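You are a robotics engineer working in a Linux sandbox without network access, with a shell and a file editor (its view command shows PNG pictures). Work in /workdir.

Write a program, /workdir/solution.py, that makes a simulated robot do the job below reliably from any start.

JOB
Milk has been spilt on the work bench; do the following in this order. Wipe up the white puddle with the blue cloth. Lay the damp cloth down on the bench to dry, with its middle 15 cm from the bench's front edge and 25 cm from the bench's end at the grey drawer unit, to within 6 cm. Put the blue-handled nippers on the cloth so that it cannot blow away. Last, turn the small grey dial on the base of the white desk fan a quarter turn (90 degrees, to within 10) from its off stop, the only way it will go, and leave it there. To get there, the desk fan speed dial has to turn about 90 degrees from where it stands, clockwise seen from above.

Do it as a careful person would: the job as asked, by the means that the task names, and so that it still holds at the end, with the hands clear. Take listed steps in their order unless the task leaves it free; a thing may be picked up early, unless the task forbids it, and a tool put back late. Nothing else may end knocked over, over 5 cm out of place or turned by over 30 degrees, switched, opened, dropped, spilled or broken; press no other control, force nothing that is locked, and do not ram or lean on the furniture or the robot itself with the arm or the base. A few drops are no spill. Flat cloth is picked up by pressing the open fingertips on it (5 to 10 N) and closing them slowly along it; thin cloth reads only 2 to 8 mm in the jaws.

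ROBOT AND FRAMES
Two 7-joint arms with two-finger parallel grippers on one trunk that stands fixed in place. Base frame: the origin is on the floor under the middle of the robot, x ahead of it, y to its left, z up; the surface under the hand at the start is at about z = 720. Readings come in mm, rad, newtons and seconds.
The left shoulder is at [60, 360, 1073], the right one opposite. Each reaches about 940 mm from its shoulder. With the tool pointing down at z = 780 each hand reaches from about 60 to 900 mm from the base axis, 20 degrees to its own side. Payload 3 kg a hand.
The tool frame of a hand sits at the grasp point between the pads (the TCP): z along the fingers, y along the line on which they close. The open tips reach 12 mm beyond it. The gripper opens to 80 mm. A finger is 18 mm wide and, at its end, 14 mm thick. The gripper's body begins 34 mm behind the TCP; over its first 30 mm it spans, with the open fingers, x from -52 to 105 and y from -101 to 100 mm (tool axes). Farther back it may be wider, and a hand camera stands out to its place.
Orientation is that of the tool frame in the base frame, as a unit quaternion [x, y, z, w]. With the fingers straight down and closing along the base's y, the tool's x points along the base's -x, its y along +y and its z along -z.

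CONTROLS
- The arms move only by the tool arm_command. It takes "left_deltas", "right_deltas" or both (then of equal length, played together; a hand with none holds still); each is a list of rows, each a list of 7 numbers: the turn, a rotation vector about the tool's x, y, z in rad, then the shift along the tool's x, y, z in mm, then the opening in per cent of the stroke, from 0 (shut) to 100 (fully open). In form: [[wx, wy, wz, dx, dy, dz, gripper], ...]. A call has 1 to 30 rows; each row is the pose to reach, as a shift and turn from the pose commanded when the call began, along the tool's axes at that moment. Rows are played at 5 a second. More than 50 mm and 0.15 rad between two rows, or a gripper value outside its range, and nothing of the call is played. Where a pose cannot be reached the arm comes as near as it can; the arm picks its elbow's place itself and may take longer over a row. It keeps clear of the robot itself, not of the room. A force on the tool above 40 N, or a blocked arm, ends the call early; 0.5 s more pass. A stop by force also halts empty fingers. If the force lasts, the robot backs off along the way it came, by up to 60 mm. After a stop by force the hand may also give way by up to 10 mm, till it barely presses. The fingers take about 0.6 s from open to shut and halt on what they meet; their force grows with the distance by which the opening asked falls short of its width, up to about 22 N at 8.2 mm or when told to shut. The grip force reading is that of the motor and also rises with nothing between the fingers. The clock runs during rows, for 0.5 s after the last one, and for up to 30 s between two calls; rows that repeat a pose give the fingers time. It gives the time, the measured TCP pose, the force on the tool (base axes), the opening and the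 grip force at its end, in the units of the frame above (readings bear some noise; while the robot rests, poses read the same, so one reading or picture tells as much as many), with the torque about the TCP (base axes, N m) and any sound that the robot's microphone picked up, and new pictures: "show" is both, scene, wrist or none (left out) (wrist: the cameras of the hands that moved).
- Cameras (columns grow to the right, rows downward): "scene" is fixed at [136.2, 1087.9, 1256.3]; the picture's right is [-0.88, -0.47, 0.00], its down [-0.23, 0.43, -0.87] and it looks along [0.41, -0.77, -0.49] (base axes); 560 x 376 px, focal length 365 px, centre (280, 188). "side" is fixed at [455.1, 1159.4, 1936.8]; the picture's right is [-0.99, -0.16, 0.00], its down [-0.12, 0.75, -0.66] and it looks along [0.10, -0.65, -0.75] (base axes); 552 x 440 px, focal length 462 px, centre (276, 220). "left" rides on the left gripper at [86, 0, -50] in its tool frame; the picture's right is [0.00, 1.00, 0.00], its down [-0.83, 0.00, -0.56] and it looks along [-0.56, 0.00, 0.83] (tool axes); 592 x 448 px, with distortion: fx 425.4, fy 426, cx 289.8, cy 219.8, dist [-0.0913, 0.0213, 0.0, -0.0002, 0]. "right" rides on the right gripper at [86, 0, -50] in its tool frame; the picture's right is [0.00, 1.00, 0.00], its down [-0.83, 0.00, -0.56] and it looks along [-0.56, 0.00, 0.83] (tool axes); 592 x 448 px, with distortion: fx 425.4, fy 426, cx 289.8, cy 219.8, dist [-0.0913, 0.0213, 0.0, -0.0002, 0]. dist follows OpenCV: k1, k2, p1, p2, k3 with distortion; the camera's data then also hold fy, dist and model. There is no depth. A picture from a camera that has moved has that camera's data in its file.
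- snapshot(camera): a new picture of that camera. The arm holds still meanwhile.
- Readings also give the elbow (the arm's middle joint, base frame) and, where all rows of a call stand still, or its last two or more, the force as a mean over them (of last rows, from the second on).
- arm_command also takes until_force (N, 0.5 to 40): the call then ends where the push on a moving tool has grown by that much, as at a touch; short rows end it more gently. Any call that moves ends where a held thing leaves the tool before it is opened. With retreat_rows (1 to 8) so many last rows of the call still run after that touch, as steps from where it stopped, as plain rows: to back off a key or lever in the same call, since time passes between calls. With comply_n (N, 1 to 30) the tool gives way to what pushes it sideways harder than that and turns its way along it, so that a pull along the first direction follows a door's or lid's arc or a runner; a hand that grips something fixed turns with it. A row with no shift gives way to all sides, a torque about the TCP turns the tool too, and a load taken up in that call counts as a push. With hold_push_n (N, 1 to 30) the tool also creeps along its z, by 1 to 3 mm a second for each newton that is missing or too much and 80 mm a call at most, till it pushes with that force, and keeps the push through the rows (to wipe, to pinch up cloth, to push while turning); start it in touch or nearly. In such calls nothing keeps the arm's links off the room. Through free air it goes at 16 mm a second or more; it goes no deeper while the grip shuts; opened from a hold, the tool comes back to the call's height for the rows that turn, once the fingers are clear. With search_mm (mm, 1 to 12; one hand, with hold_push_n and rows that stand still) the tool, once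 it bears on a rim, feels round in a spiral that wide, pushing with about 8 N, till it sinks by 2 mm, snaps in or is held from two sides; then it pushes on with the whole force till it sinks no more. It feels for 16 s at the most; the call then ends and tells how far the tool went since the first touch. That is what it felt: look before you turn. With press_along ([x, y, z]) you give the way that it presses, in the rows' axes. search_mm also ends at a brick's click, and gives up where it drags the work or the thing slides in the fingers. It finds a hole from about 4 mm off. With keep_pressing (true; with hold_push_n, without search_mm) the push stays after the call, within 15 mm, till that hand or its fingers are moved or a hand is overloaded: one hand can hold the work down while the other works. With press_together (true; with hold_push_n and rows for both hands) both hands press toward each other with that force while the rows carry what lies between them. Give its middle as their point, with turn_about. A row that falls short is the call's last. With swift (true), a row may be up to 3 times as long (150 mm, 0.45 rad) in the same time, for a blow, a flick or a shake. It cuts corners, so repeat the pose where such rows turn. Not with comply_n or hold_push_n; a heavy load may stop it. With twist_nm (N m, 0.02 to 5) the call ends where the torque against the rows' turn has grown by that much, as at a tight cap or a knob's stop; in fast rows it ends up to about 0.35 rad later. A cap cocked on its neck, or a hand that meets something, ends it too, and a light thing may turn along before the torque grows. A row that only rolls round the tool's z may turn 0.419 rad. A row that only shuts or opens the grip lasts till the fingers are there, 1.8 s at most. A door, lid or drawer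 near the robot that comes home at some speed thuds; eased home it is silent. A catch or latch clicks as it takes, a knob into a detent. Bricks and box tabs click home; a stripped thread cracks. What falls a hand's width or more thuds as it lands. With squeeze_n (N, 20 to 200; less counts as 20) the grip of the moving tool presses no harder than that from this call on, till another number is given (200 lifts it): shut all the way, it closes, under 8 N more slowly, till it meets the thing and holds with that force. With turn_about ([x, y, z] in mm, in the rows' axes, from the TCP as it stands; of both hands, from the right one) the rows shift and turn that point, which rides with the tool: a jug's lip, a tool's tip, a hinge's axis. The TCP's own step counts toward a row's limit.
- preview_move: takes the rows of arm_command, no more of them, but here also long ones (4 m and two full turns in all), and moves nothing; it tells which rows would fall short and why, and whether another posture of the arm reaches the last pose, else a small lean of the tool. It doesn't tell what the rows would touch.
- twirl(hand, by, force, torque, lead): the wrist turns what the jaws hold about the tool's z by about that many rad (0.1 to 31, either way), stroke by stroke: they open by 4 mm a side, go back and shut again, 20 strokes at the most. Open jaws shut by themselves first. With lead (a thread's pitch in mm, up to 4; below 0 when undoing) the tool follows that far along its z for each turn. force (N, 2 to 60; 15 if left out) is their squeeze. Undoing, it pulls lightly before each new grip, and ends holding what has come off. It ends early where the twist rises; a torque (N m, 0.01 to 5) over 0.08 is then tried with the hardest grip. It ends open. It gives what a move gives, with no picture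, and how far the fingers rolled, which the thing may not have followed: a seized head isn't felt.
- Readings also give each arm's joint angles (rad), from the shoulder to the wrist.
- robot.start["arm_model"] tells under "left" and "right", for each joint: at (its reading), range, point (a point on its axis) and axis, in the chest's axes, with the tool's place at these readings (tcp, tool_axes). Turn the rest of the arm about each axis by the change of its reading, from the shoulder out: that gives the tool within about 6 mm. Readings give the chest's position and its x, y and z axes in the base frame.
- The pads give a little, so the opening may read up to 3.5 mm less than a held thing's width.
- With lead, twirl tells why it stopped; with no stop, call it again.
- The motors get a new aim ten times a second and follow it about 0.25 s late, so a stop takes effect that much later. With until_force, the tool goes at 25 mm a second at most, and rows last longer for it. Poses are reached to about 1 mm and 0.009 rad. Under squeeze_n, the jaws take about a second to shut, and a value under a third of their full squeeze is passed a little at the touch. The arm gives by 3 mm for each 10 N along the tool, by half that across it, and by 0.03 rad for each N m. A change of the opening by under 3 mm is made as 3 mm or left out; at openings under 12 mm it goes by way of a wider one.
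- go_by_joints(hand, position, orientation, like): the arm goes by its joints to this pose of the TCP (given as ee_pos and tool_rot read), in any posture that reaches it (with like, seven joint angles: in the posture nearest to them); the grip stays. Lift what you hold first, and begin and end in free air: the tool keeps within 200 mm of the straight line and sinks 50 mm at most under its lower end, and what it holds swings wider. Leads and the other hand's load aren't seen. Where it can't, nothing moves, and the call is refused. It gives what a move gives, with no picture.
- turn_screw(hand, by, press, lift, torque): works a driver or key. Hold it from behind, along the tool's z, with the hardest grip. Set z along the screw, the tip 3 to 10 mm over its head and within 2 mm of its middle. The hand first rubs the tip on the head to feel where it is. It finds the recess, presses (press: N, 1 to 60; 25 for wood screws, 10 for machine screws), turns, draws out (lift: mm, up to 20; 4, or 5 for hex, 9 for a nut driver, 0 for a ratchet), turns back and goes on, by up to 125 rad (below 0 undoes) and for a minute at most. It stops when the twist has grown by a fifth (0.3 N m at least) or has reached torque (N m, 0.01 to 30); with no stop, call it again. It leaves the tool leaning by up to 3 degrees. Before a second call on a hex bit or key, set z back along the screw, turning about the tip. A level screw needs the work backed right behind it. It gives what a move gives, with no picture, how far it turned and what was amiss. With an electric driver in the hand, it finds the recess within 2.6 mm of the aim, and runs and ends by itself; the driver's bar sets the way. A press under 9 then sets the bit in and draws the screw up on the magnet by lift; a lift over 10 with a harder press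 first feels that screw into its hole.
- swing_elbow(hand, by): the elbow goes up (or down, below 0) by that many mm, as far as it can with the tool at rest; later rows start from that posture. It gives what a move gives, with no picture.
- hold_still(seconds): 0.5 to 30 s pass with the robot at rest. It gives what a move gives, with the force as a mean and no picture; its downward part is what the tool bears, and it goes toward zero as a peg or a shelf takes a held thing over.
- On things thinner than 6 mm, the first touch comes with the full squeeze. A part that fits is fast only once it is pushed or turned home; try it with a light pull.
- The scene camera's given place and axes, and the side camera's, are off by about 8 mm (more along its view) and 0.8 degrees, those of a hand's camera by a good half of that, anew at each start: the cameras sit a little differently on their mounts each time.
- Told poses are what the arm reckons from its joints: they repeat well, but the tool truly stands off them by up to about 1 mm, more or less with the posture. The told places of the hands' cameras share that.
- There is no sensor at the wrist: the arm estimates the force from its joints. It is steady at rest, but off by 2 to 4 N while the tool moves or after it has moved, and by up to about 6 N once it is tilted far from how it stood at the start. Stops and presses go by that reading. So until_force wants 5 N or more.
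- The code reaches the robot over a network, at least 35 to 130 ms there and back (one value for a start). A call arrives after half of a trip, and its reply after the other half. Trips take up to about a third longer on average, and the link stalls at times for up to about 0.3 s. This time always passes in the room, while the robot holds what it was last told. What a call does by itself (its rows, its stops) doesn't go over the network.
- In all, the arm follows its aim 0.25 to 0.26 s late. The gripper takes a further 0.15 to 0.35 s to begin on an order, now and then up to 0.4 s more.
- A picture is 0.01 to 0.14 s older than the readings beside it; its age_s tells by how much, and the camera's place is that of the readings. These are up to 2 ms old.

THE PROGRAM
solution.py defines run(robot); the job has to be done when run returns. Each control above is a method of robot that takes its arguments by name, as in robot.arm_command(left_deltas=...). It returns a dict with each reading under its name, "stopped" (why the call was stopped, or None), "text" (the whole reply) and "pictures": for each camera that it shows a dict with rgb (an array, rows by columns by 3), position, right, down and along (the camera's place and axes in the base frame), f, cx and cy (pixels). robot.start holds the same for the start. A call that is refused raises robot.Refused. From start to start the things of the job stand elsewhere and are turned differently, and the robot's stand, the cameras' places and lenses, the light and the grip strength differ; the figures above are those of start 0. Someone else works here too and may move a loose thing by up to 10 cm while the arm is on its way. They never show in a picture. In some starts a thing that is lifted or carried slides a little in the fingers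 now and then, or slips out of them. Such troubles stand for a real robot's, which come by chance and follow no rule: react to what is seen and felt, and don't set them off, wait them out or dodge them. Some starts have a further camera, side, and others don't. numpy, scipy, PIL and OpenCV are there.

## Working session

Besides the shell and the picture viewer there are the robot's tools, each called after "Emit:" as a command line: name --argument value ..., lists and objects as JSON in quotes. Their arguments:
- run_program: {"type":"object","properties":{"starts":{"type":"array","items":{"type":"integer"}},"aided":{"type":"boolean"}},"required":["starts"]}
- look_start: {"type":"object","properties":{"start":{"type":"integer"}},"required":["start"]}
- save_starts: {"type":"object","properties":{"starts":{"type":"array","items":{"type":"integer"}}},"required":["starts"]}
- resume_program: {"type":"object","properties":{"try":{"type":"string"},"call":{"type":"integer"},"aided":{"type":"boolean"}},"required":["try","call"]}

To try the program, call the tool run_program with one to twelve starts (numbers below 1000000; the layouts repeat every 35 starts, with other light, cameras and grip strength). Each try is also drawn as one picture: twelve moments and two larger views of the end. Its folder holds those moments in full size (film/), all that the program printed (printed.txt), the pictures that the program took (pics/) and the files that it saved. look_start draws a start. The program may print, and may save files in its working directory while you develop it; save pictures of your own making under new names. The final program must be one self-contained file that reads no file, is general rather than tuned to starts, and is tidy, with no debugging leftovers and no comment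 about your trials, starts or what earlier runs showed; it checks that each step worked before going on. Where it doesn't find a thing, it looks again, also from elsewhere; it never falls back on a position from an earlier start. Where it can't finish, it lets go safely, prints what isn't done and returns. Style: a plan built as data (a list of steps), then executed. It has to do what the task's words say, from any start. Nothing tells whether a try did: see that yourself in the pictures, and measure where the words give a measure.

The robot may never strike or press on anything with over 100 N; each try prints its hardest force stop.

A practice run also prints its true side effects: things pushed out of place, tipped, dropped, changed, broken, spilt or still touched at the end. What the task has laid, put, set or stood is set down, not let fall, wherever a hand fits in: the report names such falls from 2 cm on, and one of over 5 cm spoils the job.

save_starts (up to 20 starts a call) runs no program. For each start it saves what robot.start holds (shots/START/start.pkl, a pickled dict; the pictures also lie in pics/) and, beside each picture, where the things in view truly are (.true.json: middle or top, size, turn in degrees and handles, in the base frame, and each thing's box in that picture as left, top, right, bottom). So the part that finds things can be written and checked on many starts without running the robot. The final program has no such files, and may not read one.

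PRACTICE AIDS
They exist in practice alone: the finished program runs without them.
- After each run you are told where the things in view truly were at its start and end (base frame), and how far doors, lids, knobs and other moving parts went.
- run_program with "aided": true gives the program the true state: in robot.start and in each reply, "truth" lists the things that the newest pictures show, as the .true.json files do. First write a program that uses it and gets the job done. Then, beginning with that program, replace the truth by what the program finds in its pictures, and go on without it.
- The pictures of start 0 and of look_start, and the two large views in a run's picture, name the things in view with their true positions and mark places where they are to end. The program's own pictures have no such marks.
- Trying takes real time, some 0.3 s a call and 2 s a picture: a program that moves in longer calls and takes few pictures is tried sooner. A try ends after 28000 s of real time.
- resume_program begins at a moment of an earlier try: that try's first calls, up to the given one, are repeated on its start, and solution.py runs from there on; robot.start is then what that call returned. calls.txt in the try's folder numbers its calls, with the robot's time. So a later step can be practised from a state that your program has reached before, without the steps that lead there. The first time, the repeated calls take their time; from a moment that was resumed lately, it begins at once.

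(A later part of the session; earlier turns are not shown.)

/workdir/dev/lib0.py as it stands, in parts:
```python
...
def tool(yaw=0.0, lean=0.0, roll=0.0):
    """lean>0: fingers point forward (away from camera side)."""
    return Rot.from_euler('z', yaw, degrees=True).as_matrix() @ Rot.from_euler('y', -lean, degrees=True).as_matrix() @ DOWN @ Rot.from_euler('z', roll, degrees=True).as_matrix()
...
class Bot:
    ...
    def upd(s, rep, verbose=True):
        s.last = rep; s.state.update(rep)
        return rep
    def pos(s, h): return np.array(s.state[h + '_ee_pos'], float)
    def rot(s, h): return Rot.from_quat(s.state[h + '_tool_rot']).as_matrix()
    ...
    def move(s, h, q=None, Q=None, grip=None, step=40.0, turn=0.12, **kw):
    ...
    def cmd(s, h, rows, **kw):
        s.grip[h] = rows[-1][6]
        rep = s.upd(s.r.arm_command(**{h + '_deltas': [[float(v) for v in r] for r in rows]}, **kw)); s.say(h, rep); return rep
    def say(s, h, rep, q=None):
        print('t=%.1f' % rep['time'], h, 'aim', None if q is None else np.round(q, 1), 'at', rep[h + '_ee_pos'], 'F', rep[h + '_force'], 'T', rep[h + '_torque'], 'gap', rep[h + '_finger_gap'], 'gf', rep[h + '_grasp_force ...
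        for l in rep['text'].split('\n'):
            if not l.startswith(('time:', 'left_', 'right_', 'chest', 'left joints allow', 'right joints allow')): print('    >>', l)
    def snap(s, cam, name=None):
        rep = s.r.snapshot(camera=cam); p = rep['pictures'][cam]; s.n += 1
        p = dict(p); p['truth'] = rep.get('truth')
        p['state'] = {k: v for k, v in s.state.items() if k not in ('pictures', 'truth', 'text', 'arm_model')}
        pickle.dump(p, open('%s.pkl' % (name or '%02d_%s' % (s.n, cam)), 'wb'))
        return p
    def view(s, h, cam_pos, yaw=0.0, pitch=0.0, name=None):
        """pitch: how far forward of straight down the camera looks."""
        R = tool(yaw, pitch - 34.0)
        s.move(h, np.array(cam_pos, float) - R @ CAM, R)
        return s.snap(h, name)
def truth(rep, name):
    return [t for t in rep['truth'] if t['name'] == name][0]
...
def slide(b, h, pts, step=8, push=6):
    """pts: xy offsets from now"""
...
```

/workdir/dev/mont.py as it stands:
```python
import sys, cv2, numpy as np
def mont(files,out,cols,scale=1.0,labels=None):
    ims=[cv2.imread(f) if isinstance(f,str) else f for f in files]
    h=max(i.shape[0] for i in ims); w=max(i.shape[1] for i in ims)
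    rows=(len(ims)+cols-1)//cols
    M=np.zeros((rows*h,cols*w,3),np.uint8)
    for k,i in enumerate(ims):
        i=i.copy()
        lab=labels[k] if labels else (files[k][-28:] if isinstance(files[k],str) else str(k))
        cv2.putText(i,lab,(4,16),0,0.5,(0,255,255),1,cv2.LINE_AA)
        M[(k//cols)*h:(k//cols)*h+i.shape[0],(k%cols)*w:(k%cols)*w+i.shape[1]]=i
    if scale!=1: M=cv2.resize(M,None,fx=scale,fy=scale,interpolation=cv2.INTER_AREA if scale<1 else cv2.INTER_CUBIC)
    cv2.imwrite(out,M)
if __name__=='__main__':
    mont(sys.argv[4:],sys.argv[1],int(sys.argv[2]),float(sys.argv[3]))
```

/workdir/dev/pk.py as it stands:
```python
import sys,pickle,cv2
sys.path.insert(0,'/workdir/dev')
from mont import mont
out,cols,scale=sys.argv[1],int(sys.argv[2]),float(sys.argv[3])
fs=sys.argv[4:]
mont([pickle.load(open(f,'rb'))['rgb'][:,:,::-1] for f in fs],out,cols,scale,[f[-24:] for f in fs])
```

View /workdir/view/a.png

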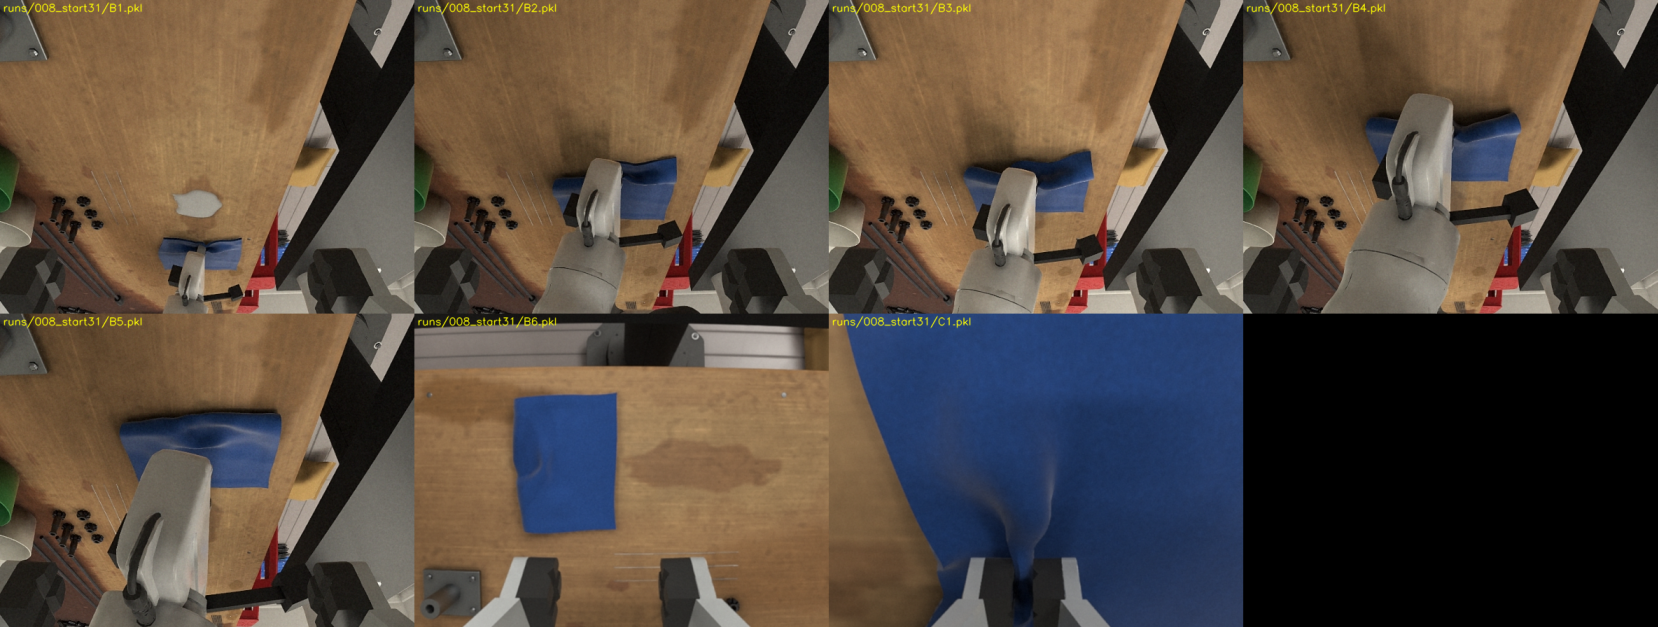

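```bash
cd /workdir; cat > dev/e7.py <<'E'
def squeeze(b, h, gs, push=7):
    R = b.rot(h)
    b.cmd(h, [[0,0,0,0,0,0,g] for g in gs], hold_push_n=push, press_along=[float(v) for v in R.T @ [0, 0, -1]])
def look(b, tag, y):
    b.view('left', [400, y, 1080], yaw=-90, pitch=15)
    p = b.snap('left', tag)
    c = [t for t in p['truth'] if t['name'] == 'microfibre cloth'][0]
    print(tag, {k: c[k] for k in ('centre', 'own_corners', 'top_z', 'lies_open')}, b.state['left_joint angles'])
    return np.array(c['centre'])
def run(robot):
    b = Bot(robot)
    pinch = truth(robot.start, 'blue end nippers')['centre'][0] < 710
    b.move('right', [400, -480, 1000], tool(0,0))
    for q, Q in (([300, 300, 740], tool(-90, 0)), ([900, -300, 740], tool(0, 0))):
        rv = Rot.from_matrix(b.rot('left').T @ Q).as_rotvec(); d = b.rot('left').T @ (np.array(q) - b.pos('left'))
        rep = robot.preview_move(left_deltas=[[*map(float, rv), *map(float, d), 100]])
        print('PREVIEW', {k: v for k, v in rep.items() if k not in ('truth', 'pictures')})
    R = tool(0, -15)
    b.move('left', [500, 248, 755], R)
    b.move('left', [500, 248, 725], R, step=5, until_force=6)
    slide(b, 'left', [[-155, 0]], step=12)
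    b.move('left', b.pos('left') + [0,0,25], R)
    b.move('left', [450, 150, 950], R)
    R = tool(-90, -12)
    b.move('left', [450, 150, 950], R)
    b.move('left', [395, 168, 755], R, grip=40 if pinch else 100)
    b.move('left', [395, 168, 725], R, step=5, until_force=6)
    if pinch:
        squeeze(b, 'left', [40, 35, 30, 25, 20, 15, 10, 5, 0, 0, 0])
        b.move('left', b.pos('left') + [0,-30,20], R, step=8)
        b.move('left', b.pos('left') + [0,-90,0], R, step=10)
        b.snap('left', 'C1')
        b.move('left', b.pos('left') + [0,-170,0], R, step=6)
        b.move('left', b.pos('left') + [0,-15,-12], R, step=6)
        b.move('left', b.pos('left') + [0,0,-20], R, step=4, until_force=6)
        squeeze(b, 'left', [5, 10, 15, 20, 25, 30, 35, 40, 40, 40])
    else:
        slide(b, 'left', [[0, -110]], step=10)
        b.snap('left', 'C1')
        slide(b, 'left', [[0, -180]], step=6)
    b.move('left', b.pos('left') + [0,0,40], R, grip=None)
    c = look(b, 'B1', 50)
    R = tool(-90, 0)
    b.move('left', [c[0], c[1] + 78, 755], R, grip=100)
    b.move('left', [c[0], c[1] + 78, 725], R, step=5, until_force=6)
    slide(b, 'left', [[0, 130]], step=10)
    b.move('left', b.pos('left') + [0,0,40], R)
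    c = look(b, 'B2', 80)
    b.move('left', [c[0], c[1] - 82, 755], R)
    b.move('left', [c[0], c[1] - 82, 725], R, step=5, until_force=6)
    slide(b, 'left', [[405 - c[0], -200 - c[1]]], step=10)
    b.move('left', b.pos('left') + [0,0,40], R)
    c = look(b, 'B3', -50)
    rep = b.upd(robot.go_by_joints(hand='left', position=[500, 250, 1050], orientation=[0, 1, 0, 0], like=[0.3, 0, 0, 2.2, 0, 0.9, 0.3])); b.say('left', rep); print(rep['left_joint angles'])
E
cat dev/lib0.py dev/e7.py > solution.py
```

```text
(no output)
```

Emit:
run_program --starts '[31,32]' --aided true

```text
start 31: the program ran to its end; ended at 67 s after 38 calls; force stops 0; side effects: none; picture: runs/009_start31/film.png
truly, at the start (base frame, mm): microfibre cloth middle [553.0, 248.0, 723.0], its own corners [[453.0, 351.0, 725.0], [448.0, 154.0, 723.0], [646.0, 148.0, 723.0], [652.0, 345.0, 724.0]], 100% lying open; bare front of the bench top [375.0, 130.0, 720.0], turned -90.0 degrees; blue end nippers middle [698.0, -369.0, 725.0], turned 25.0 degrees; desk fan speed dial middle [835.0, -300.0, 767.0], turned to 0.0 degrees (shut 0.0, open 120.0); desk fan vanes middle [863.0, -300.0, 985.0], turned to 0.0 degrees (shut 0.0, open 180.0); handle of the blue end nippers middle [708.0, -386.0, 725.0], turned to 15.0 degrees (shut 0.0, open 15.0); spare end of the long tie wire middle [546.0, 36.0, 720.0], turned 91.0 degrees; single notch middle [605.0, 70.0, 726.0], turned -90.0 degrees; spare end of the long tie wire middle [566.0, 36.0, 720.0], turned 91.0 degrees; single runner middle [650.0, 70.0, 742.0], turned -90.0 degrees; single notch middle [605.0, 25.0, 726.0], turned -75.0 degrees; single runner middle [650.0, 25.0, 742.0], turned -70.0 degrees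; single notch middle [605.0, -20.0, 726.0], turned -60.0 degrees; desk fan middle [905.0, -300.0, 919.0], turned -90.0 degrees; single runner middle [650.0, -20.0, 742.0], turned -50.0 degrees; green tub middle [720.0, -140.0, 753.0], turned -90.0 degrees
truly, at the end (base frame, mm): microfibre cloth middle [406.0, -197.0, 725.0], its own corners [[378.0, -62.0, 725.0], [290.0, -237.0, 723.0], [462.0, -323.0, 723.0], [466.0, -127.0, 724.0]], 81% lying open; bare front of the bench top [375.0, 130.0, 720.0], turned -90.0 degrees; blue end nippers middle [698.0, -369.0, 725.0], turned 25.0 degrees; desk fan speed dial middle [835.0, -300.0, 767.0], turned to 0.0 degrees (shut 0.0, open 120.0); shaft with a handle middle [688.0, 350.0, 728.0], turned -177.0 degrees; single notch middle [605.0, 70.0, 726.0], turned -90.0 degrees; single runner middle [650.0, 70.0, 742.0], turned -90.0 degrees; spare end of the long tie wire middle [526.0, 36.0, 720.0], turned 91.0 degrees; spare end of the long tie wire middle [546.0, 36.0, 720.0], turned 91.0 degrees; spare end of the long tie wire middle [566.0, 36.0, 720.0], turned 91.0 degrees; umbrella shaft middle [723.0, 350.0, 724.0], turned 0.0 degrees; single notch middle [605.0, 25.0, 726.0], turned -75.0 degrees; single runner middle [650.0, 25.0, 742.0], turned -70.0 degrees; handle of the blue end nippers middle [708.0, -386.0, 725.0], turned to 15.0 degrees (shut 0.0, open 15.0); umbrella shaft middle [757.0, 350.0, 724.0], turned 0.0 degrees; single notch middle [605.0, -20.0, 726.0], turned -60.0 degrees
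truly, parts that move: desk fan speed dial turns from 0 (shut) to 120 (open) degrees: 0 at the start, 0 to 0 on the way, 0 at the end; desk fan vanes turns from 0 (shut) to 180 (open) degrees: 0 at the start, 0 to 0 on the way, 0 at the end; handle of the blue end nippers turns from 0 (shut) to 15 (open) degrees: 15 at the start, 15 to 15 on the way, 15 at the end; spare end of the long tie wire turns from -130 (shut) to 130 (open) degrees: 0 at the start, 0 to 0 on the way, 0 at the end; spare end of the long tie wire turns from -130 (shut) to 130 (open) degrees: 0 at the start, 0 to 0 on the way, 0 at the end; spare end of the long tie wire turns from -130 (shut) to 130 (open) degrees: 0 at the start, 0 to 0 on the way, 0 at the end; spare end of the long tie wire turns from -130 (shut) to 130 (open) degrees: -0 at the start, -0 to -0 on the way, -0 at the end; spare end of the long tie wire turns from -130 (shut) to 130 (open) degrees: 0 at the start, 0 to 0 on the way, 0 at the end
. 725.] at [395.8, 30.2, 737.2] F [0.2, 0.9, 2.6] T [-0.04, -0.07, 0.11] gap 79.7 gf 0.0 stop stopped in row 6 (left hand): the force on the tool changed by as much as was asked; the commanded pose now lies on the row's line, as far along as the tool got
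    >> stopped in row 6 (left hand): the force on the tool changed by as much as was asked; the commanded pose now lies on the row's line, as far along as the tool got
t=48.8 left aim None at [396.2, 159.8, 735.7] F [0.4, -1.9, 5.6] T [0.08, 0.0, 0.02] gap 79.4 gf 0.0 stop None
   joints [0.326, 0.45, 0.089, 2.642, -0.534, 0.063, -0.628]
t=49.6 left aim [396.2 159.8 775.7] at [395.5, 160.8, 773.3] F [-1.4, 1.1, 0.3] T [-0.07, 0.01, -0.01] gap 79.7 gf 0.0 stop None
t=51.6 left aim [ 400.    15.  1004.7] at [400.8, 13.3, 1005.6] F [1.0, 3.2, 0.2] T [-0.29, 0.15, 0.0] gap 79.7 gf 0.0 stop None
B2 {'centre': [391.0, 51.0, 726.0], 'own_corners': [[362.0, 187.0, 725.0], [278.0, 13.0, 723.0], [451.0, -73.0, 723.0], [442.0, 122.0, 724.0]], 'top_z': 744.0, 'lies_open': 0.79} [0.356, 0.04, 0.518, 2.168, -0.25, 1.211, -0.574]
t=53.8 left aim [391. -31. 755.] at [390.3, -31.4, 755.3] F [0.6, -1.4, 3.5] T [0.12, 0.19, -0.12] gap 79.7 gf 0.0 stop None
t=55.6 left aim [391. -31. 725.] at [391.1, -31.5, 736.3] F [0.3, -0.5, 5.2] T [0.02, 0.08, -0.03] gap 79.7 gf 0.1 stop stopped in row 6 (left hand): the force on the tool changed by as much as was asked; the commanded pose now lies on the row's line, as far along as the tool got
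    >> stopped in row 6 (left hand): the force on the tool changed by as much as was asked; the commanded pose now lies on the row's line, as far along as the tool got
t=61.4 left aim None at [404.5, -282.3, 736.1] F [-0.4, 3.8, 5.9] T [-0.38, 0.03, 0.12] gap 79.7 gf 0.0 stop None
   joints [0.806, 1.087, 0.363, 1.318, -0.44, 0.813, -0.274]
t=62.4 left aim [ 404.5 -282.3  776.1] at [403.9, -282.8, 774.4] F [0.1, -0.9, 1.6] T [0.04, 0.01, -0.02] gap 79.7 gf 0.0 stop None
t=64.5 left aim [ 400.  -115.  1004.7] at [399.7, -114.0, 1004.3] F [-0.3, 0.1, 3.4] T [-0.18, -0.05, 0.12] gap 79.7 gf 0.0 stop None
B3 {'centre': [406.0, -197.0, 725.0], 'own_corners': [[378.0, -62.0, 725.0], [290.0, -237.0, 723.0], [462.0, -323.0, 723.0], [466.0, -127.0, 724.0]], 'top_z': 740.0, 'lies_open': 0.81} [0.616, 0.354, 0.438, 1.766, -0.312, 1.349, -0.405]
t=66.7 left aim None at [499.9, 250.4, 1049.7] F [0.3, -0.9, 1.7] T [0.15, -0.01, -0.03] gap 79.7 gf 0.1 stop None
[0.25, -0.257, -0.005, 2.41, -0.002, 0.988, 0.246]

start 32: the program ran to its end; ended at 58 s after 33 calls; force stops 0; side effects: none; picture: runs/009_start32/film.png
truly, at the start (base frame, mm): microfibre cloth middle [553.0, 248.0, 723.0], its own corners [[453.0, 351.0, 725.0], [448.0, 154.0, 723.0], [646.0, 148.0, 723.0], [652.0, 345.0, 724.0]], 100% lying open; bare front of the bench top [375.0, 130.0, 720.0], turned -90.0 degrees; blue end nippers middle [720.0, -356.0, 725.0], turned -60.0 degrees; desk fan speed dial middle [835.0, -300.0, 767.0], turned to 0.0 degrees (shut 0.0, open 120.0); desk fan vanes middle [863.0, -300.0, 985.0], turned to 0.0 degrees (shut 0.0, open 180.0); handle of the blue end nippers middle [703.0, -367.0, 725.0], turned to 15.0 degrees (shut 0.0, open 15.0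); desk fan middle [905.0, -300.0, 919.0], turned -90.0 degrees; green tub middle [720.0, -140.0, 753.0], turned -90.0 degrees; spare end of the long tie wire middle [567.0, -96.0, 720.0], turned to 0.0 degrees (shut -130.0, open 130.0); spare end of the long tie wire middle [527.0, -96.0, 720.0], turned to 0.0 degrees (shut -130.0, open 130.0); spare end of the long tie wire middle [525.0, 71.0, 720.0], turned to 0.0 degrees (shut -130.0, open 130.0); spare end of the long tie wire middle [565.0, 71.0, 720.0], turned to 0.0 degrees (shut -130.0, open 130.0); single notch middle [605.0, 70.0, 726.0], turned -90.0 degrees; single runner middle [650.0, 70.0, 742.0], turned -90.0 degrees; spare end of the long tie wire middle [525.0, 54.0, 720.0], turned to -0.0 degrees (shut -130.0, open 130.0); spare end of the long tie wire middle [527.0, -79.0, 720.0], turned to 0.0 degrees (shut -130.0, open 130.0)
truly, at the end (base frame, mm): microfibre cloth middle [406.0, -198.0, 723.0], its own corners [[308.0, -94.0, 725.0], [301.0, -291.0, 723.0], [497.0, -300.0, 723.0], [506.0, -103.0, 724.0]], 100% lying open; bare front of the bench top [375.0, 130.0, 720.0], turned -90.0 degrees; blue end nippers middle [720.0, -356.0, 725.0], turned -60.0 degrees; desk fan speed dial middle [835.0, -300.0, 767.0], turned to 0.0 degrees (shut 0.0, open 120.0); single notch middle [605.0, 70.0, 726.0], turned -90.0 degrees; shaft with a handle middle [688.0, 350.0, 728.0], turned -177.0 degrees; single runner middle [650.0, 70.0, 742.0], turned -90.0 degrees; spare end of the long tie wire middle [526.0, 36.0, 720.0], turned 91.0 degrees; spare end of the long tie wire middle [546.0, 36.0, 720.0], turned 91.0 degrees; spare end of the long tie wire middle [566.0, 36.0, 720.0], turned 91.0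 degrees; umbrella shaft middle [723.0, 350.0, 724.0], turned 0.0 degrees; single notch middle [605.0, 25.0, 726.0], turned -75.0 degrees; single runner middle [650.0, 25.0, 742.0], turned -70.0 degrees; handle of the blue end nippers middle [703.0, -367.0, 725.0], turned to 15.0 degrees (shut 0.0, open 15.0); umbrella shaft middle [757.0, 350.0, 724.0], turned 0.0 degrees; single notch middle [605.0, -20.0, 726.0], turned -60.0 degrees
truly, parts that move: desk fan speed dial turns from 0 (shut) to 120 (open) degrees: 0 at the start, 0 to 0 on the way, 0 at the end; desk fan vanes turns from 0 (shut) to 180 (open) degrees: 0 at the start, 0 to 0 on the way, 0 at the end; handle of the blue end nippers turns from 0 (shut) to 15 (open) degrees: 15 at the start, 15 to 15 on the way, 15 at the end; spare end of the long tie wire turns from -130 (shut) to 130 (open) degrees: 0 at the start, 0 to 0 on the way, 0 at the end; spare end of the long tie wire turns from -130 (shut) to 130 (open) degrees: 0 at the start, 0 to 0 on the way, 0 at the end; spare end of the long tie wire turns from -130 (shut) to 130 (open) degrees: 0 at the start, 0 to 0 on the way, 0 at the end; spare end of the long tie wire turns from -130 (shut) to 130 (open) degrees: 0 at the start, 0 to 0 on the way, 0 at the end; spare end of the long tie wire turns from -130 (shut) to 130 (open) degrees: -0 at the start, -0 to -0 on the way, -0 at the end
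98.  37. 725.] at [397.6, 36.8, 736.1] F [0.9, -1.2, 2.8] T [-0.09, 0.05, -0.03] gap 80.1 gf 0.1 stop stopped in row 7 (left hand): the force on the tool changed by as much as was asked; the commanded pose now lies on the row's line, as far along as the tool got
    >> stopped in row 7 (left hand): the force on the tool changed by as much as was asked; the commanded pose now lies on the row's line, as far along as the tool got
t=39.2 left aim None at [398.3, 165.7, 735.6] F [0.1, -2.9, 7.2] T [-0.07, -0.17, -0.04] gap 80.1 gf 0.1 stop None
   joints [0.325, 0.45, 0.068, 2.646, -0.579, 0.047, -0.607]
t=40.0 left aim [398.3 165.7 775.6] at [398.3, 167.7, 772.8] F [2.6, -1.1, -0.7] T [-0.01, 0.16, -0.05] gap 80.1 gf 0.1 stop None
t=42.0 left aim [ 400.    15.  1004.7] at [399.6, 14.3, 1005.8] F [0.9, -2.2, -0.9] T [0.25, -0.09, 0.13] gap 80.1 gf 0.1 stop None
B2 {'centre': [398.0, 86.0, 723.0], 'own_corners': [[300.0, 191.0, 725.0], [293.0, -6.0, 723.0], [490.0, -14.0, 723.0], [498.0, 183.0, 724.0]], 'top_z': 727.0, 'lies_open': 1.0} [0.304, 0.033, 0.569, 2.176, -0.243, 1.204, -0.574]
t=44.2 left aim [398.   4. 755.] at [397.4, 4.6, 754.8] F [1.6, -0.7, -0.9] T [0.11, 0.2, 0.02] gap 80.1 gf 0.1 stop None
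t=46.0 left aim [398.   4. 725.] at [398.5, 4.8, 736.1] F [2.2, 0.5, 2.0] T [-0.04, 0.13, 0.0] gap 80.1 gf 0.0 stop stopped in row 6 (left hand): the force on the tool changed by as much as was asked; the commanded pose now lies on the row's line, as far along as the tool got
    >> stopped in row 6 (left hand): the force on the tool changed by as much as was asked; the commanded pose now lies on the row's line, as far along as the tool got
t=52.4 left aim None at [406.0, -281.1, 735.6] F [1.8, 0.8, 6.5] T [0.1, 0.05, 0.02] gap 79.9 gf 0.1 stop None
   joints [0.796, 1.093, 0.375, 1.312, -0.466, 0.824, -0.264]
t=53.3 left aim [ 406.  -281.1  775.6] at [406.0, -280.6, 773.5] F [2.5, -1.4, 1.0] T [0.2, 0.26, -0.08] gap 80.1 gf 0.1 stop None
t=55.6 left aim [ 400.  -115.  1004.7] at [400.2, -114.3, 1004.8] F [0.6, -1.9, 0.8] T [0.15, -0.1, 0.17] gap 80.1 gf 0.0 stop None
B3 {'centre': [406.0, -198.0, 723.0], 'own_corners': [[308.0, -94.0, 725.0], [301.0, -291.0, 723.0], [497.0, -300.0, 723.0], [506.0, -103.0, 724.0]], 'top_z': 727.0, 'lies_open': 1.0} [0.595, 0.365, 0.464, 1.754, -0.323, 1.363, -0.401]
t=57.8 left aim None at [499.7, 250.5, 1049.8] F [-0.7, -0.1, 0.0] T [0.01, -0.23, 0.0] gap 80.1 gf 0.0 stop None
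[0.258, -0.257, -0.014, 2.41, 0.0, 0.99, 0.246]
```

```bash
cd /workdir; for R in $(ls -d runs/* | tail -2); do echo $R; grep -v '>> stopped' $R/printed.txt | grep -E '^B|PREV|>>|joints|^\[' | sed 's/the force on the tool.*//' | cut -c1-700; done; python3 dev/pk.py view/a.png 4 0.7 $(for R in $(ls -d runs/* | tail -2); do echo $R/C1.pkl $R/B[1-3].pkl; done)
```

```text
runs/009_start31
PREVIEW {'stopped': None, 'text': 'every row is in reach', 'every row is in reach': ''}
PREVIEW {'stopped': None, 'text': 'left hand would fall short: row 1 (row 1: the arm is stretched; short by 320.0 mm and 0.0 rad; no clear posture reaches the last pose from here)', 'left hand would fall short': 'row 1 (row 1: the arm is stretched; short by 320.0 mm and 0.0 rad; no clear posture reaches the last pose from here)'}
   joints [0.251, 0.349, 0.106, 2.779, 0.199, 0.265, 0.157]
B1 {'centre': [396.0, -48.0, 727.0], 'own_corners': [[348.0, 62.0, 725.0], [302.0, -127.0, 723.0], [478.0, -123.0, 723.0], [423.0, 60.0, 724.0]], 'top_z': 743.0, 'lies_open': 0.7} [0.555, 0.105, 0.356, 2.086, -0.248, 1.234, -0.539]
   joints [0.326, 0.45, 0.089, 2.642, -0.534, 0.063, -0.628]
B2 {'centre': [391.0, 51.0, 726.0], 'own_corners': [[362.0, 187.0, 725.0], [278.0, 13.0, 723.0], [451.0, -73.0, 723.0], [442.0, 122.0, 724.0]], 'top_z': 744.0, 'lies_open': 0.79} [0.356, 0.04, 0.518, 2.168, -0.25, 1.211, -0.574]
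   joints [0.806, 1.087, 0.363, 1.318, -0.44, 0.813, -0.274]
B3 {'centre': [406.0, -197.0, 725.0], 'own_corners': [[378.0, -62.0, 725.0], [290.0, -237.0, 723.0], [462.0, -323.0, 723.0], [466.0, -127.0, 724.0]], 'top_z': 740.0, 'lies_open': 0.81} [0.616, 0.354, 0.438, 1.766, -0.312, 1.349, -0.405]
[0.25, -0.257, -0.005, 2.41, -0.002, 0.988, 0.246]
runs/009_start32
PREVIEW {'stopped': None, 'text': 'every row is in reach', 'every row is in reach': ''}
PREVIEW {'stopped': None, 'text': 'left hand would fall short: row 1 (row 1: the arm is stretched; short by 326.0 mm and 0.0 rad; no clear posture reaches the last pose from here)', 'left hand would fall short': 'row 1 (row 1: the arm is stretched; short by 326.0 mm and 0.0 rad; no clear posture reaches the last pose from here)'}
   joints [0.218, 0.351, 0.131, 2.78, 0.159, 0.258, 0.187]
   joints [0.522, 0.525, 0.183, 2.368, -0.597, 0.464, -0.319]
   joints [0.709, 0.78, 0.283, 1.857, -0.478, 0.761, -0.255]
B1 {'centre': [398.0, -41.0, 723.0], 'own_corners': [[299.0, 63.0, 725.0], [293.0, -134.0, 723.0], [490.0, -142.0, 723.0], [497.0, 55.0, 724.0]], 'top_z': 727.0, 'lies_open': 1.0} [0.524, 0.096, 0.386, 2.1, -0.248, 1.22, -0.546]
   joints [0.325, 0.45, 0.068, 2.646, -0.579, 0.047, -0.607]
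B2 {'centre': [398.0, 86.0, 723.0], 'own_corners': [[300.0, 191.0, 725.0], [293.0, -6.0, 723.0], [490.0, -14.0, 723.0], [498.0, 183.0, 724.0]], 'top_z': 727.0, 'lies_open': 1.0} [0.304, 0.033, 0.569, 2.176, -0.243, 1.204, -0.574]
   joints [0.796, 1.093, 0.375, 1.312, -0.466, 0.824, -0.264]
B3 {'centre': [406.0, -198.0, 723.0], 'own_corners': [[308.0, -94.0, 725.0], [301.0, -291.0, 723.0], [497.0, -300.0, 723.0], [506.0, -103.0, 724.0]], 'top_z': 727.0, 'lies_open': 1.0} [0.595, 0.365, 0.464, 1.754, -0.323, 1.363, -0.401]
[0.258, -0.257, -0.014, 2.41, 0.0, 0.99, 0.246]
```

View /workdir/view/a.png

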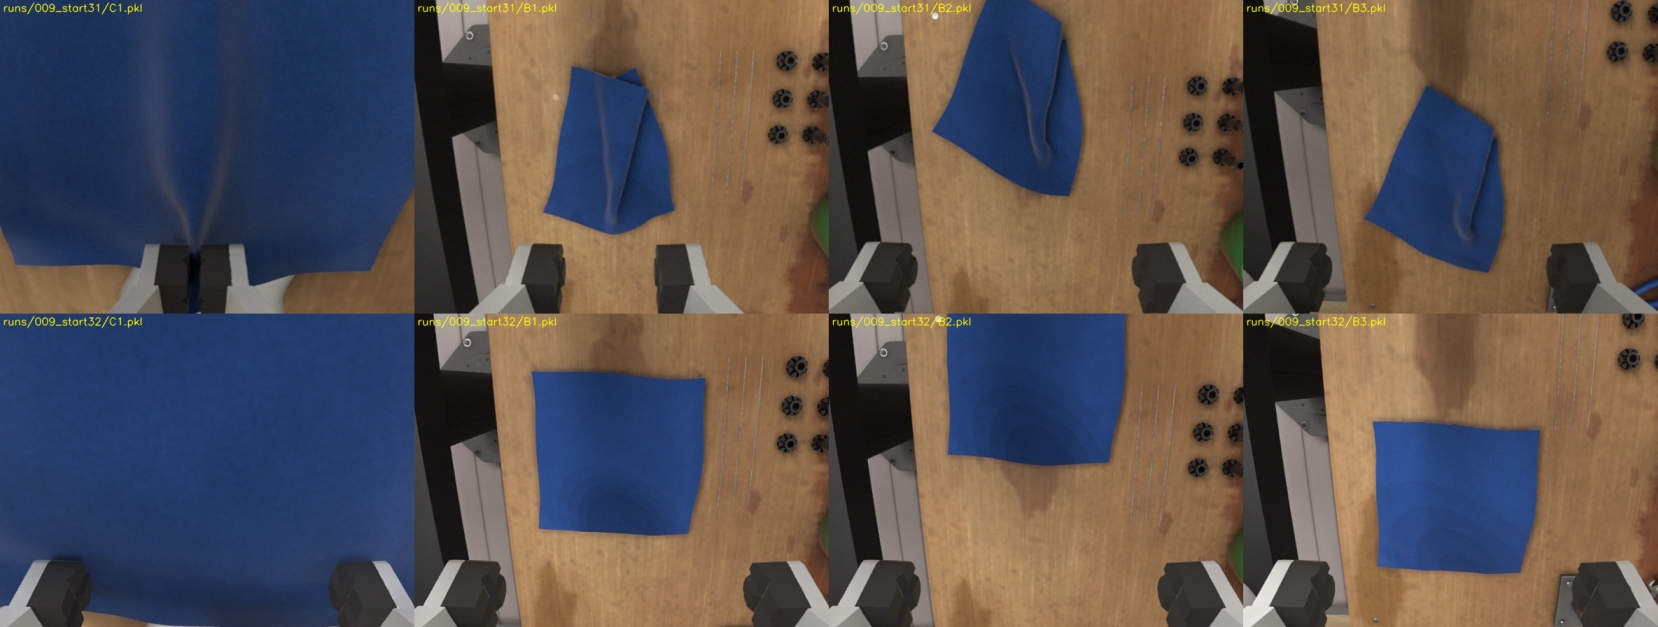

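```bash
cd /workdir; ls; ls dev runs; cat dev/lib0.py; cat dev/geo.py; cat dev/kin.py
```

```text
dev
pics
runs
shots
solution.py
start0
view
dev:
clear.py
e1.py
e2.py
e3.py
e4.py
e5.py
e6.py
e7.py
geo.py
kin.py
lib0.py
mont.py
pk.py
table.py

runs:
003_start1
004_start1
005_start1
006_start31
007_start26
008_start31
009_start31
009_start32
import numpy as np, cv2, pickle, os, time
from scipy.spatial.transform import Rotation as Rot

DOWN = np.diag([-1.0, 1.0, -1.0])
def tool(yaw=0.0, lean=0.0, roll=0.0):
    """lean>0: fingers point forward (away from camera side)."""
    return Rot.from_euler('z', yaw, degrees=True).as_matrix() @ Rot.from_euler('y', -lean, degrees=True).as_matrix() @ DOWN @ Rot.from_euler('z', roll, degrees=True).as_matrix()
CAM = np.array([86.0, 0, -50])

class Bot:
    def __init__(s, robot):
        s.r = robot; s.last = robot.start; s.grip = {'left': 100.0, 'right': 100.0}; s.n = 0
        s.state = dict(robot.start)
    def upd(s, rep, verbose=True):
        s.last = rep; s.state.update(rep)
        return rep
    def pos(s, h): return np.array(s.state[h + '_ee_pos'], float)
    def rot(s, h): return Rot.from_quat(s.state[h + '_tool_rot']).as_matrix()
    def rows(s, h, way, grip=None, step=40.0, turn=0.12):
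        p0, R0 = s.pos(h), s.rot(h); p, R = p0, R0; out = []
        g = s.grip[h] if grip is None else grip
        for q, Q in way:
            q = p if q is None else np.array(q, float); Q = R if Q is None else Q
            rv = Rot.from_matrix(R.T @ Q).as_rotvec()
            n = max(1, int(np.ceil(max(np.linalg.norm(q - p) / step, np.linalg.norm(rv) / turn))))
            for k in range(1, n + 1):
                Rk = R @ Rot.from_rotvec(rv * k / n).as_matrix(); pk = p + (q - p) * k / n
                out.append([*Rot.from_matrix(R0.T @ Rk).as_rotvec(), *(R0.T @ (pk - p0)), g])
            p, R = q, Q
        return [[float(v) for v in r] for r in out]
    def move(s, h, q=None, Q=None, grip=None, step=40.0, turn=0.12, **kw):
        if grip is not None: s.grip[h] = grip
        q = s.pos(h) if q is None else np.array(q, float); Q = s.rot(h) if Q is None else Q
        for _ in range(10):
            rows = s.rows(h, [(q, Q)], None, step, turn)
            rep = s.upd(s.r.arm_command(**{h + '_deltas': rows[:30]}, **kw))
            if len(rows) <= 30 or rep['stopped']: break
        s.say(h, rep, q)
        return rep
    def cmd(s, h, rows, **kw):
        s.grip[h] = rows[-1][6]
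        rep = s.upd(s.r.arm_command(**{h + '_deltas': [[float(v) for v in r] for r in rows]}, **kw)); s.say(h, rep); return rep
    def say(s, h, rep, q=None):
        print('t=%.1f' % rep['time'], h, 'aim', None if q is None else np.round(q, 1), 'at', rep[h + '_ee_pos'], 'F', rep[h + '_force'], 'T', rep[h + '_torque'], 'gap', rep[h + '_finger_gap'], 'gf', rep[h + '_grasp_force'], 'stop', rep['stopped'])
        for l in rep['text'].split('\n'):
            if not l.startswith(('time:', 'left_', 'right_', 'chest', 'left joints allow', 'right joints allow')): print('    >>', l)
    def snap(s, cam, name=None):
        rep = s.r.snapshot(camera=cam); p = rep['pictures'][cam]; s.n += 1
        p = dict(p); p['truth'] = rep.get('truth')
        p['state'] = {k: v for k, v in s.state.items() if k not in ('pictures', 'truth', 'text', 'arm_model')}
        pickle.dump(p, open('%s.pkl' % (name or '%02d_%s' % (s.n, cam)), 'wb'))
        return p
    def view(s, h, cam_pos, yaw=0.0, pitch=0.0, name=None):
        """pitch: how far forward of straight down the camera looks."""
        R = tool(yaw, pitch - 34.0)
        s.move(h, np.array(cam_pos, float) - R @ CAM, R)
        return s.snap(h, name)
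def truth(rep, name):
    return [t for t in rep['truth'] if t['name'] == name][0]
def cloth(b, tag, cam='scene'):
    p = b.snap(cam, tag)
    c = [t for t in p['truth'] if t['name'] == 'microfibre cloth']
    if c: print(tag, {k: c[0][k] for k in ('centre', 'own_corners', 'top_z', 'lies_open')})
def slide(b, h, pts, step=8, push=6):
    """pts: xy offsets from now"""
    R = b.rot(h); p = np.zeros(2); out = []
    for q in pts:
        q = np.array(q, float); n = max(1, int(np.ceil(np.linalg.norm(q - p) / step)))
        out += [p + (q - p) * k / n for k in range(1, n + 1)]; p = q
    base = np.zeros(2)
    for i in range(0, len(out), 30):
        ch = out[i:i + 30]
        b.cmd(h, [[0, 0, 0, *(R.T @ [*(c - base), 0]), b.grip[h]] for c in ch], hold_push_n=push, press_along=[float(v) for v in R.T @ [0, 0, -1]])
        base = ch[-1]
    print('   joints', b.state[h + '_joint angles'])
import numpy as np, cv2, pickle
def proj(p,P):
    d=np.asarray(P,float)-p['position']; z=d@p['along']; x=d@p['right']/z; y=d@p['down']/z
    if 'dist' in p:
        k1,k2,p1,p2,k3=p['dist']; r=x*x+y*y; s=1+k1*r+k2*r*r+k3*r**3
        x,y=x*s+2*p1*x*y+p2*(r+2*x*x), y*s+p1*(r+2*y*y)+2*p2*x*y
    return np.stack([p['f']*x+p['cx'],p.get('fy',p['f'])*y+p['cy']],-1)
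def plane(p,o,eu,ev,ur,vr,res,grid=20):
    u=np.arange(ur[0],ur[1],res); v=np.arange(vr[1],vr[0],-res)
    U,V=np.meshgrid(u,v); P=np.array(o,float)+U[...,None]*np.array(eu)+V[...,None]*np.array(ev)
    m=(proj(p,P)-0.5).astype(np.float32); im=cv2.remap(p['rgb'][:,:,::-1].copy(),m[...,0],m[...,1],cv2.INTER_CUBIC)
    ov=im.copy()
    if grid:
        for a in range(int(np.ceil(ur[0]/grid))*grid,int(ur[1]),grid):
            x=int((a-ur[0])/res); cv2.line(ov,(x,0),(x,im.shape[0]),(0,255,0),1)
        for a in range(int(np.ceil(vr[0]/grid))*grid,int(vr[1]),grid):
            y=int((vr[1]-a)/res); cv2.line(ov,(0,y),(im.shape[1],y),(0,255,0),1)
        im=cv2.addWeighted(im,0.75,ov,0.25,0)
        for a in range(int(np.ceil(ur[0]/grid))*grid,int(ur[1]),grid):
            cv2.putText(im,str(a),(int((a-ur[0])/res)-10,im.shape[0]-5),0,0.35,(0,255,255),1)
        for a in range(int(np.ceil(vr[0]/grid))*grid,int(vr[1]),grid):
            cv2.putText(im,str(a),(2,int((vr[1]-a)/res)+4),0,0.35,(0,255,255),1)
    return im
L=lambda f:pickle.load(open(f,'rb'))
import numpy as np
from scipy.spatial.transform import Rotation as Rot
class Kin:
    def __init__(s, m, chest=(0,0,1073)):
        s.at=np.array(m['at']); s.rng=np.array(m['range']); s.pt=np.array(m['point'])+chest; s.ax=np.array(m['axis']); s.ax/=np.linalg.norm(s.ax,axis=1)[:,None]
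        s.tcp=np.array(m['tcp'])+chest; s.R=np.array(m['tool_axes']).T
    def fk(s,q):
        R=np.eye(3); t=np.zeros(3); P=[];A=[]
        for i in range(7):
            P.append(R@s.pt[i]+t); A.append(R@s.ax[i])
            Q=Rot.from_rotvec(s.ax[i]*(q[i]-s.at[i])).as_matrix()
            t=t+R@(s.pt[i]-Q@s.pt[i]); R=R@Q
        return np.array(P),np.array(A),R@s.tcp+t,R@s.R
```

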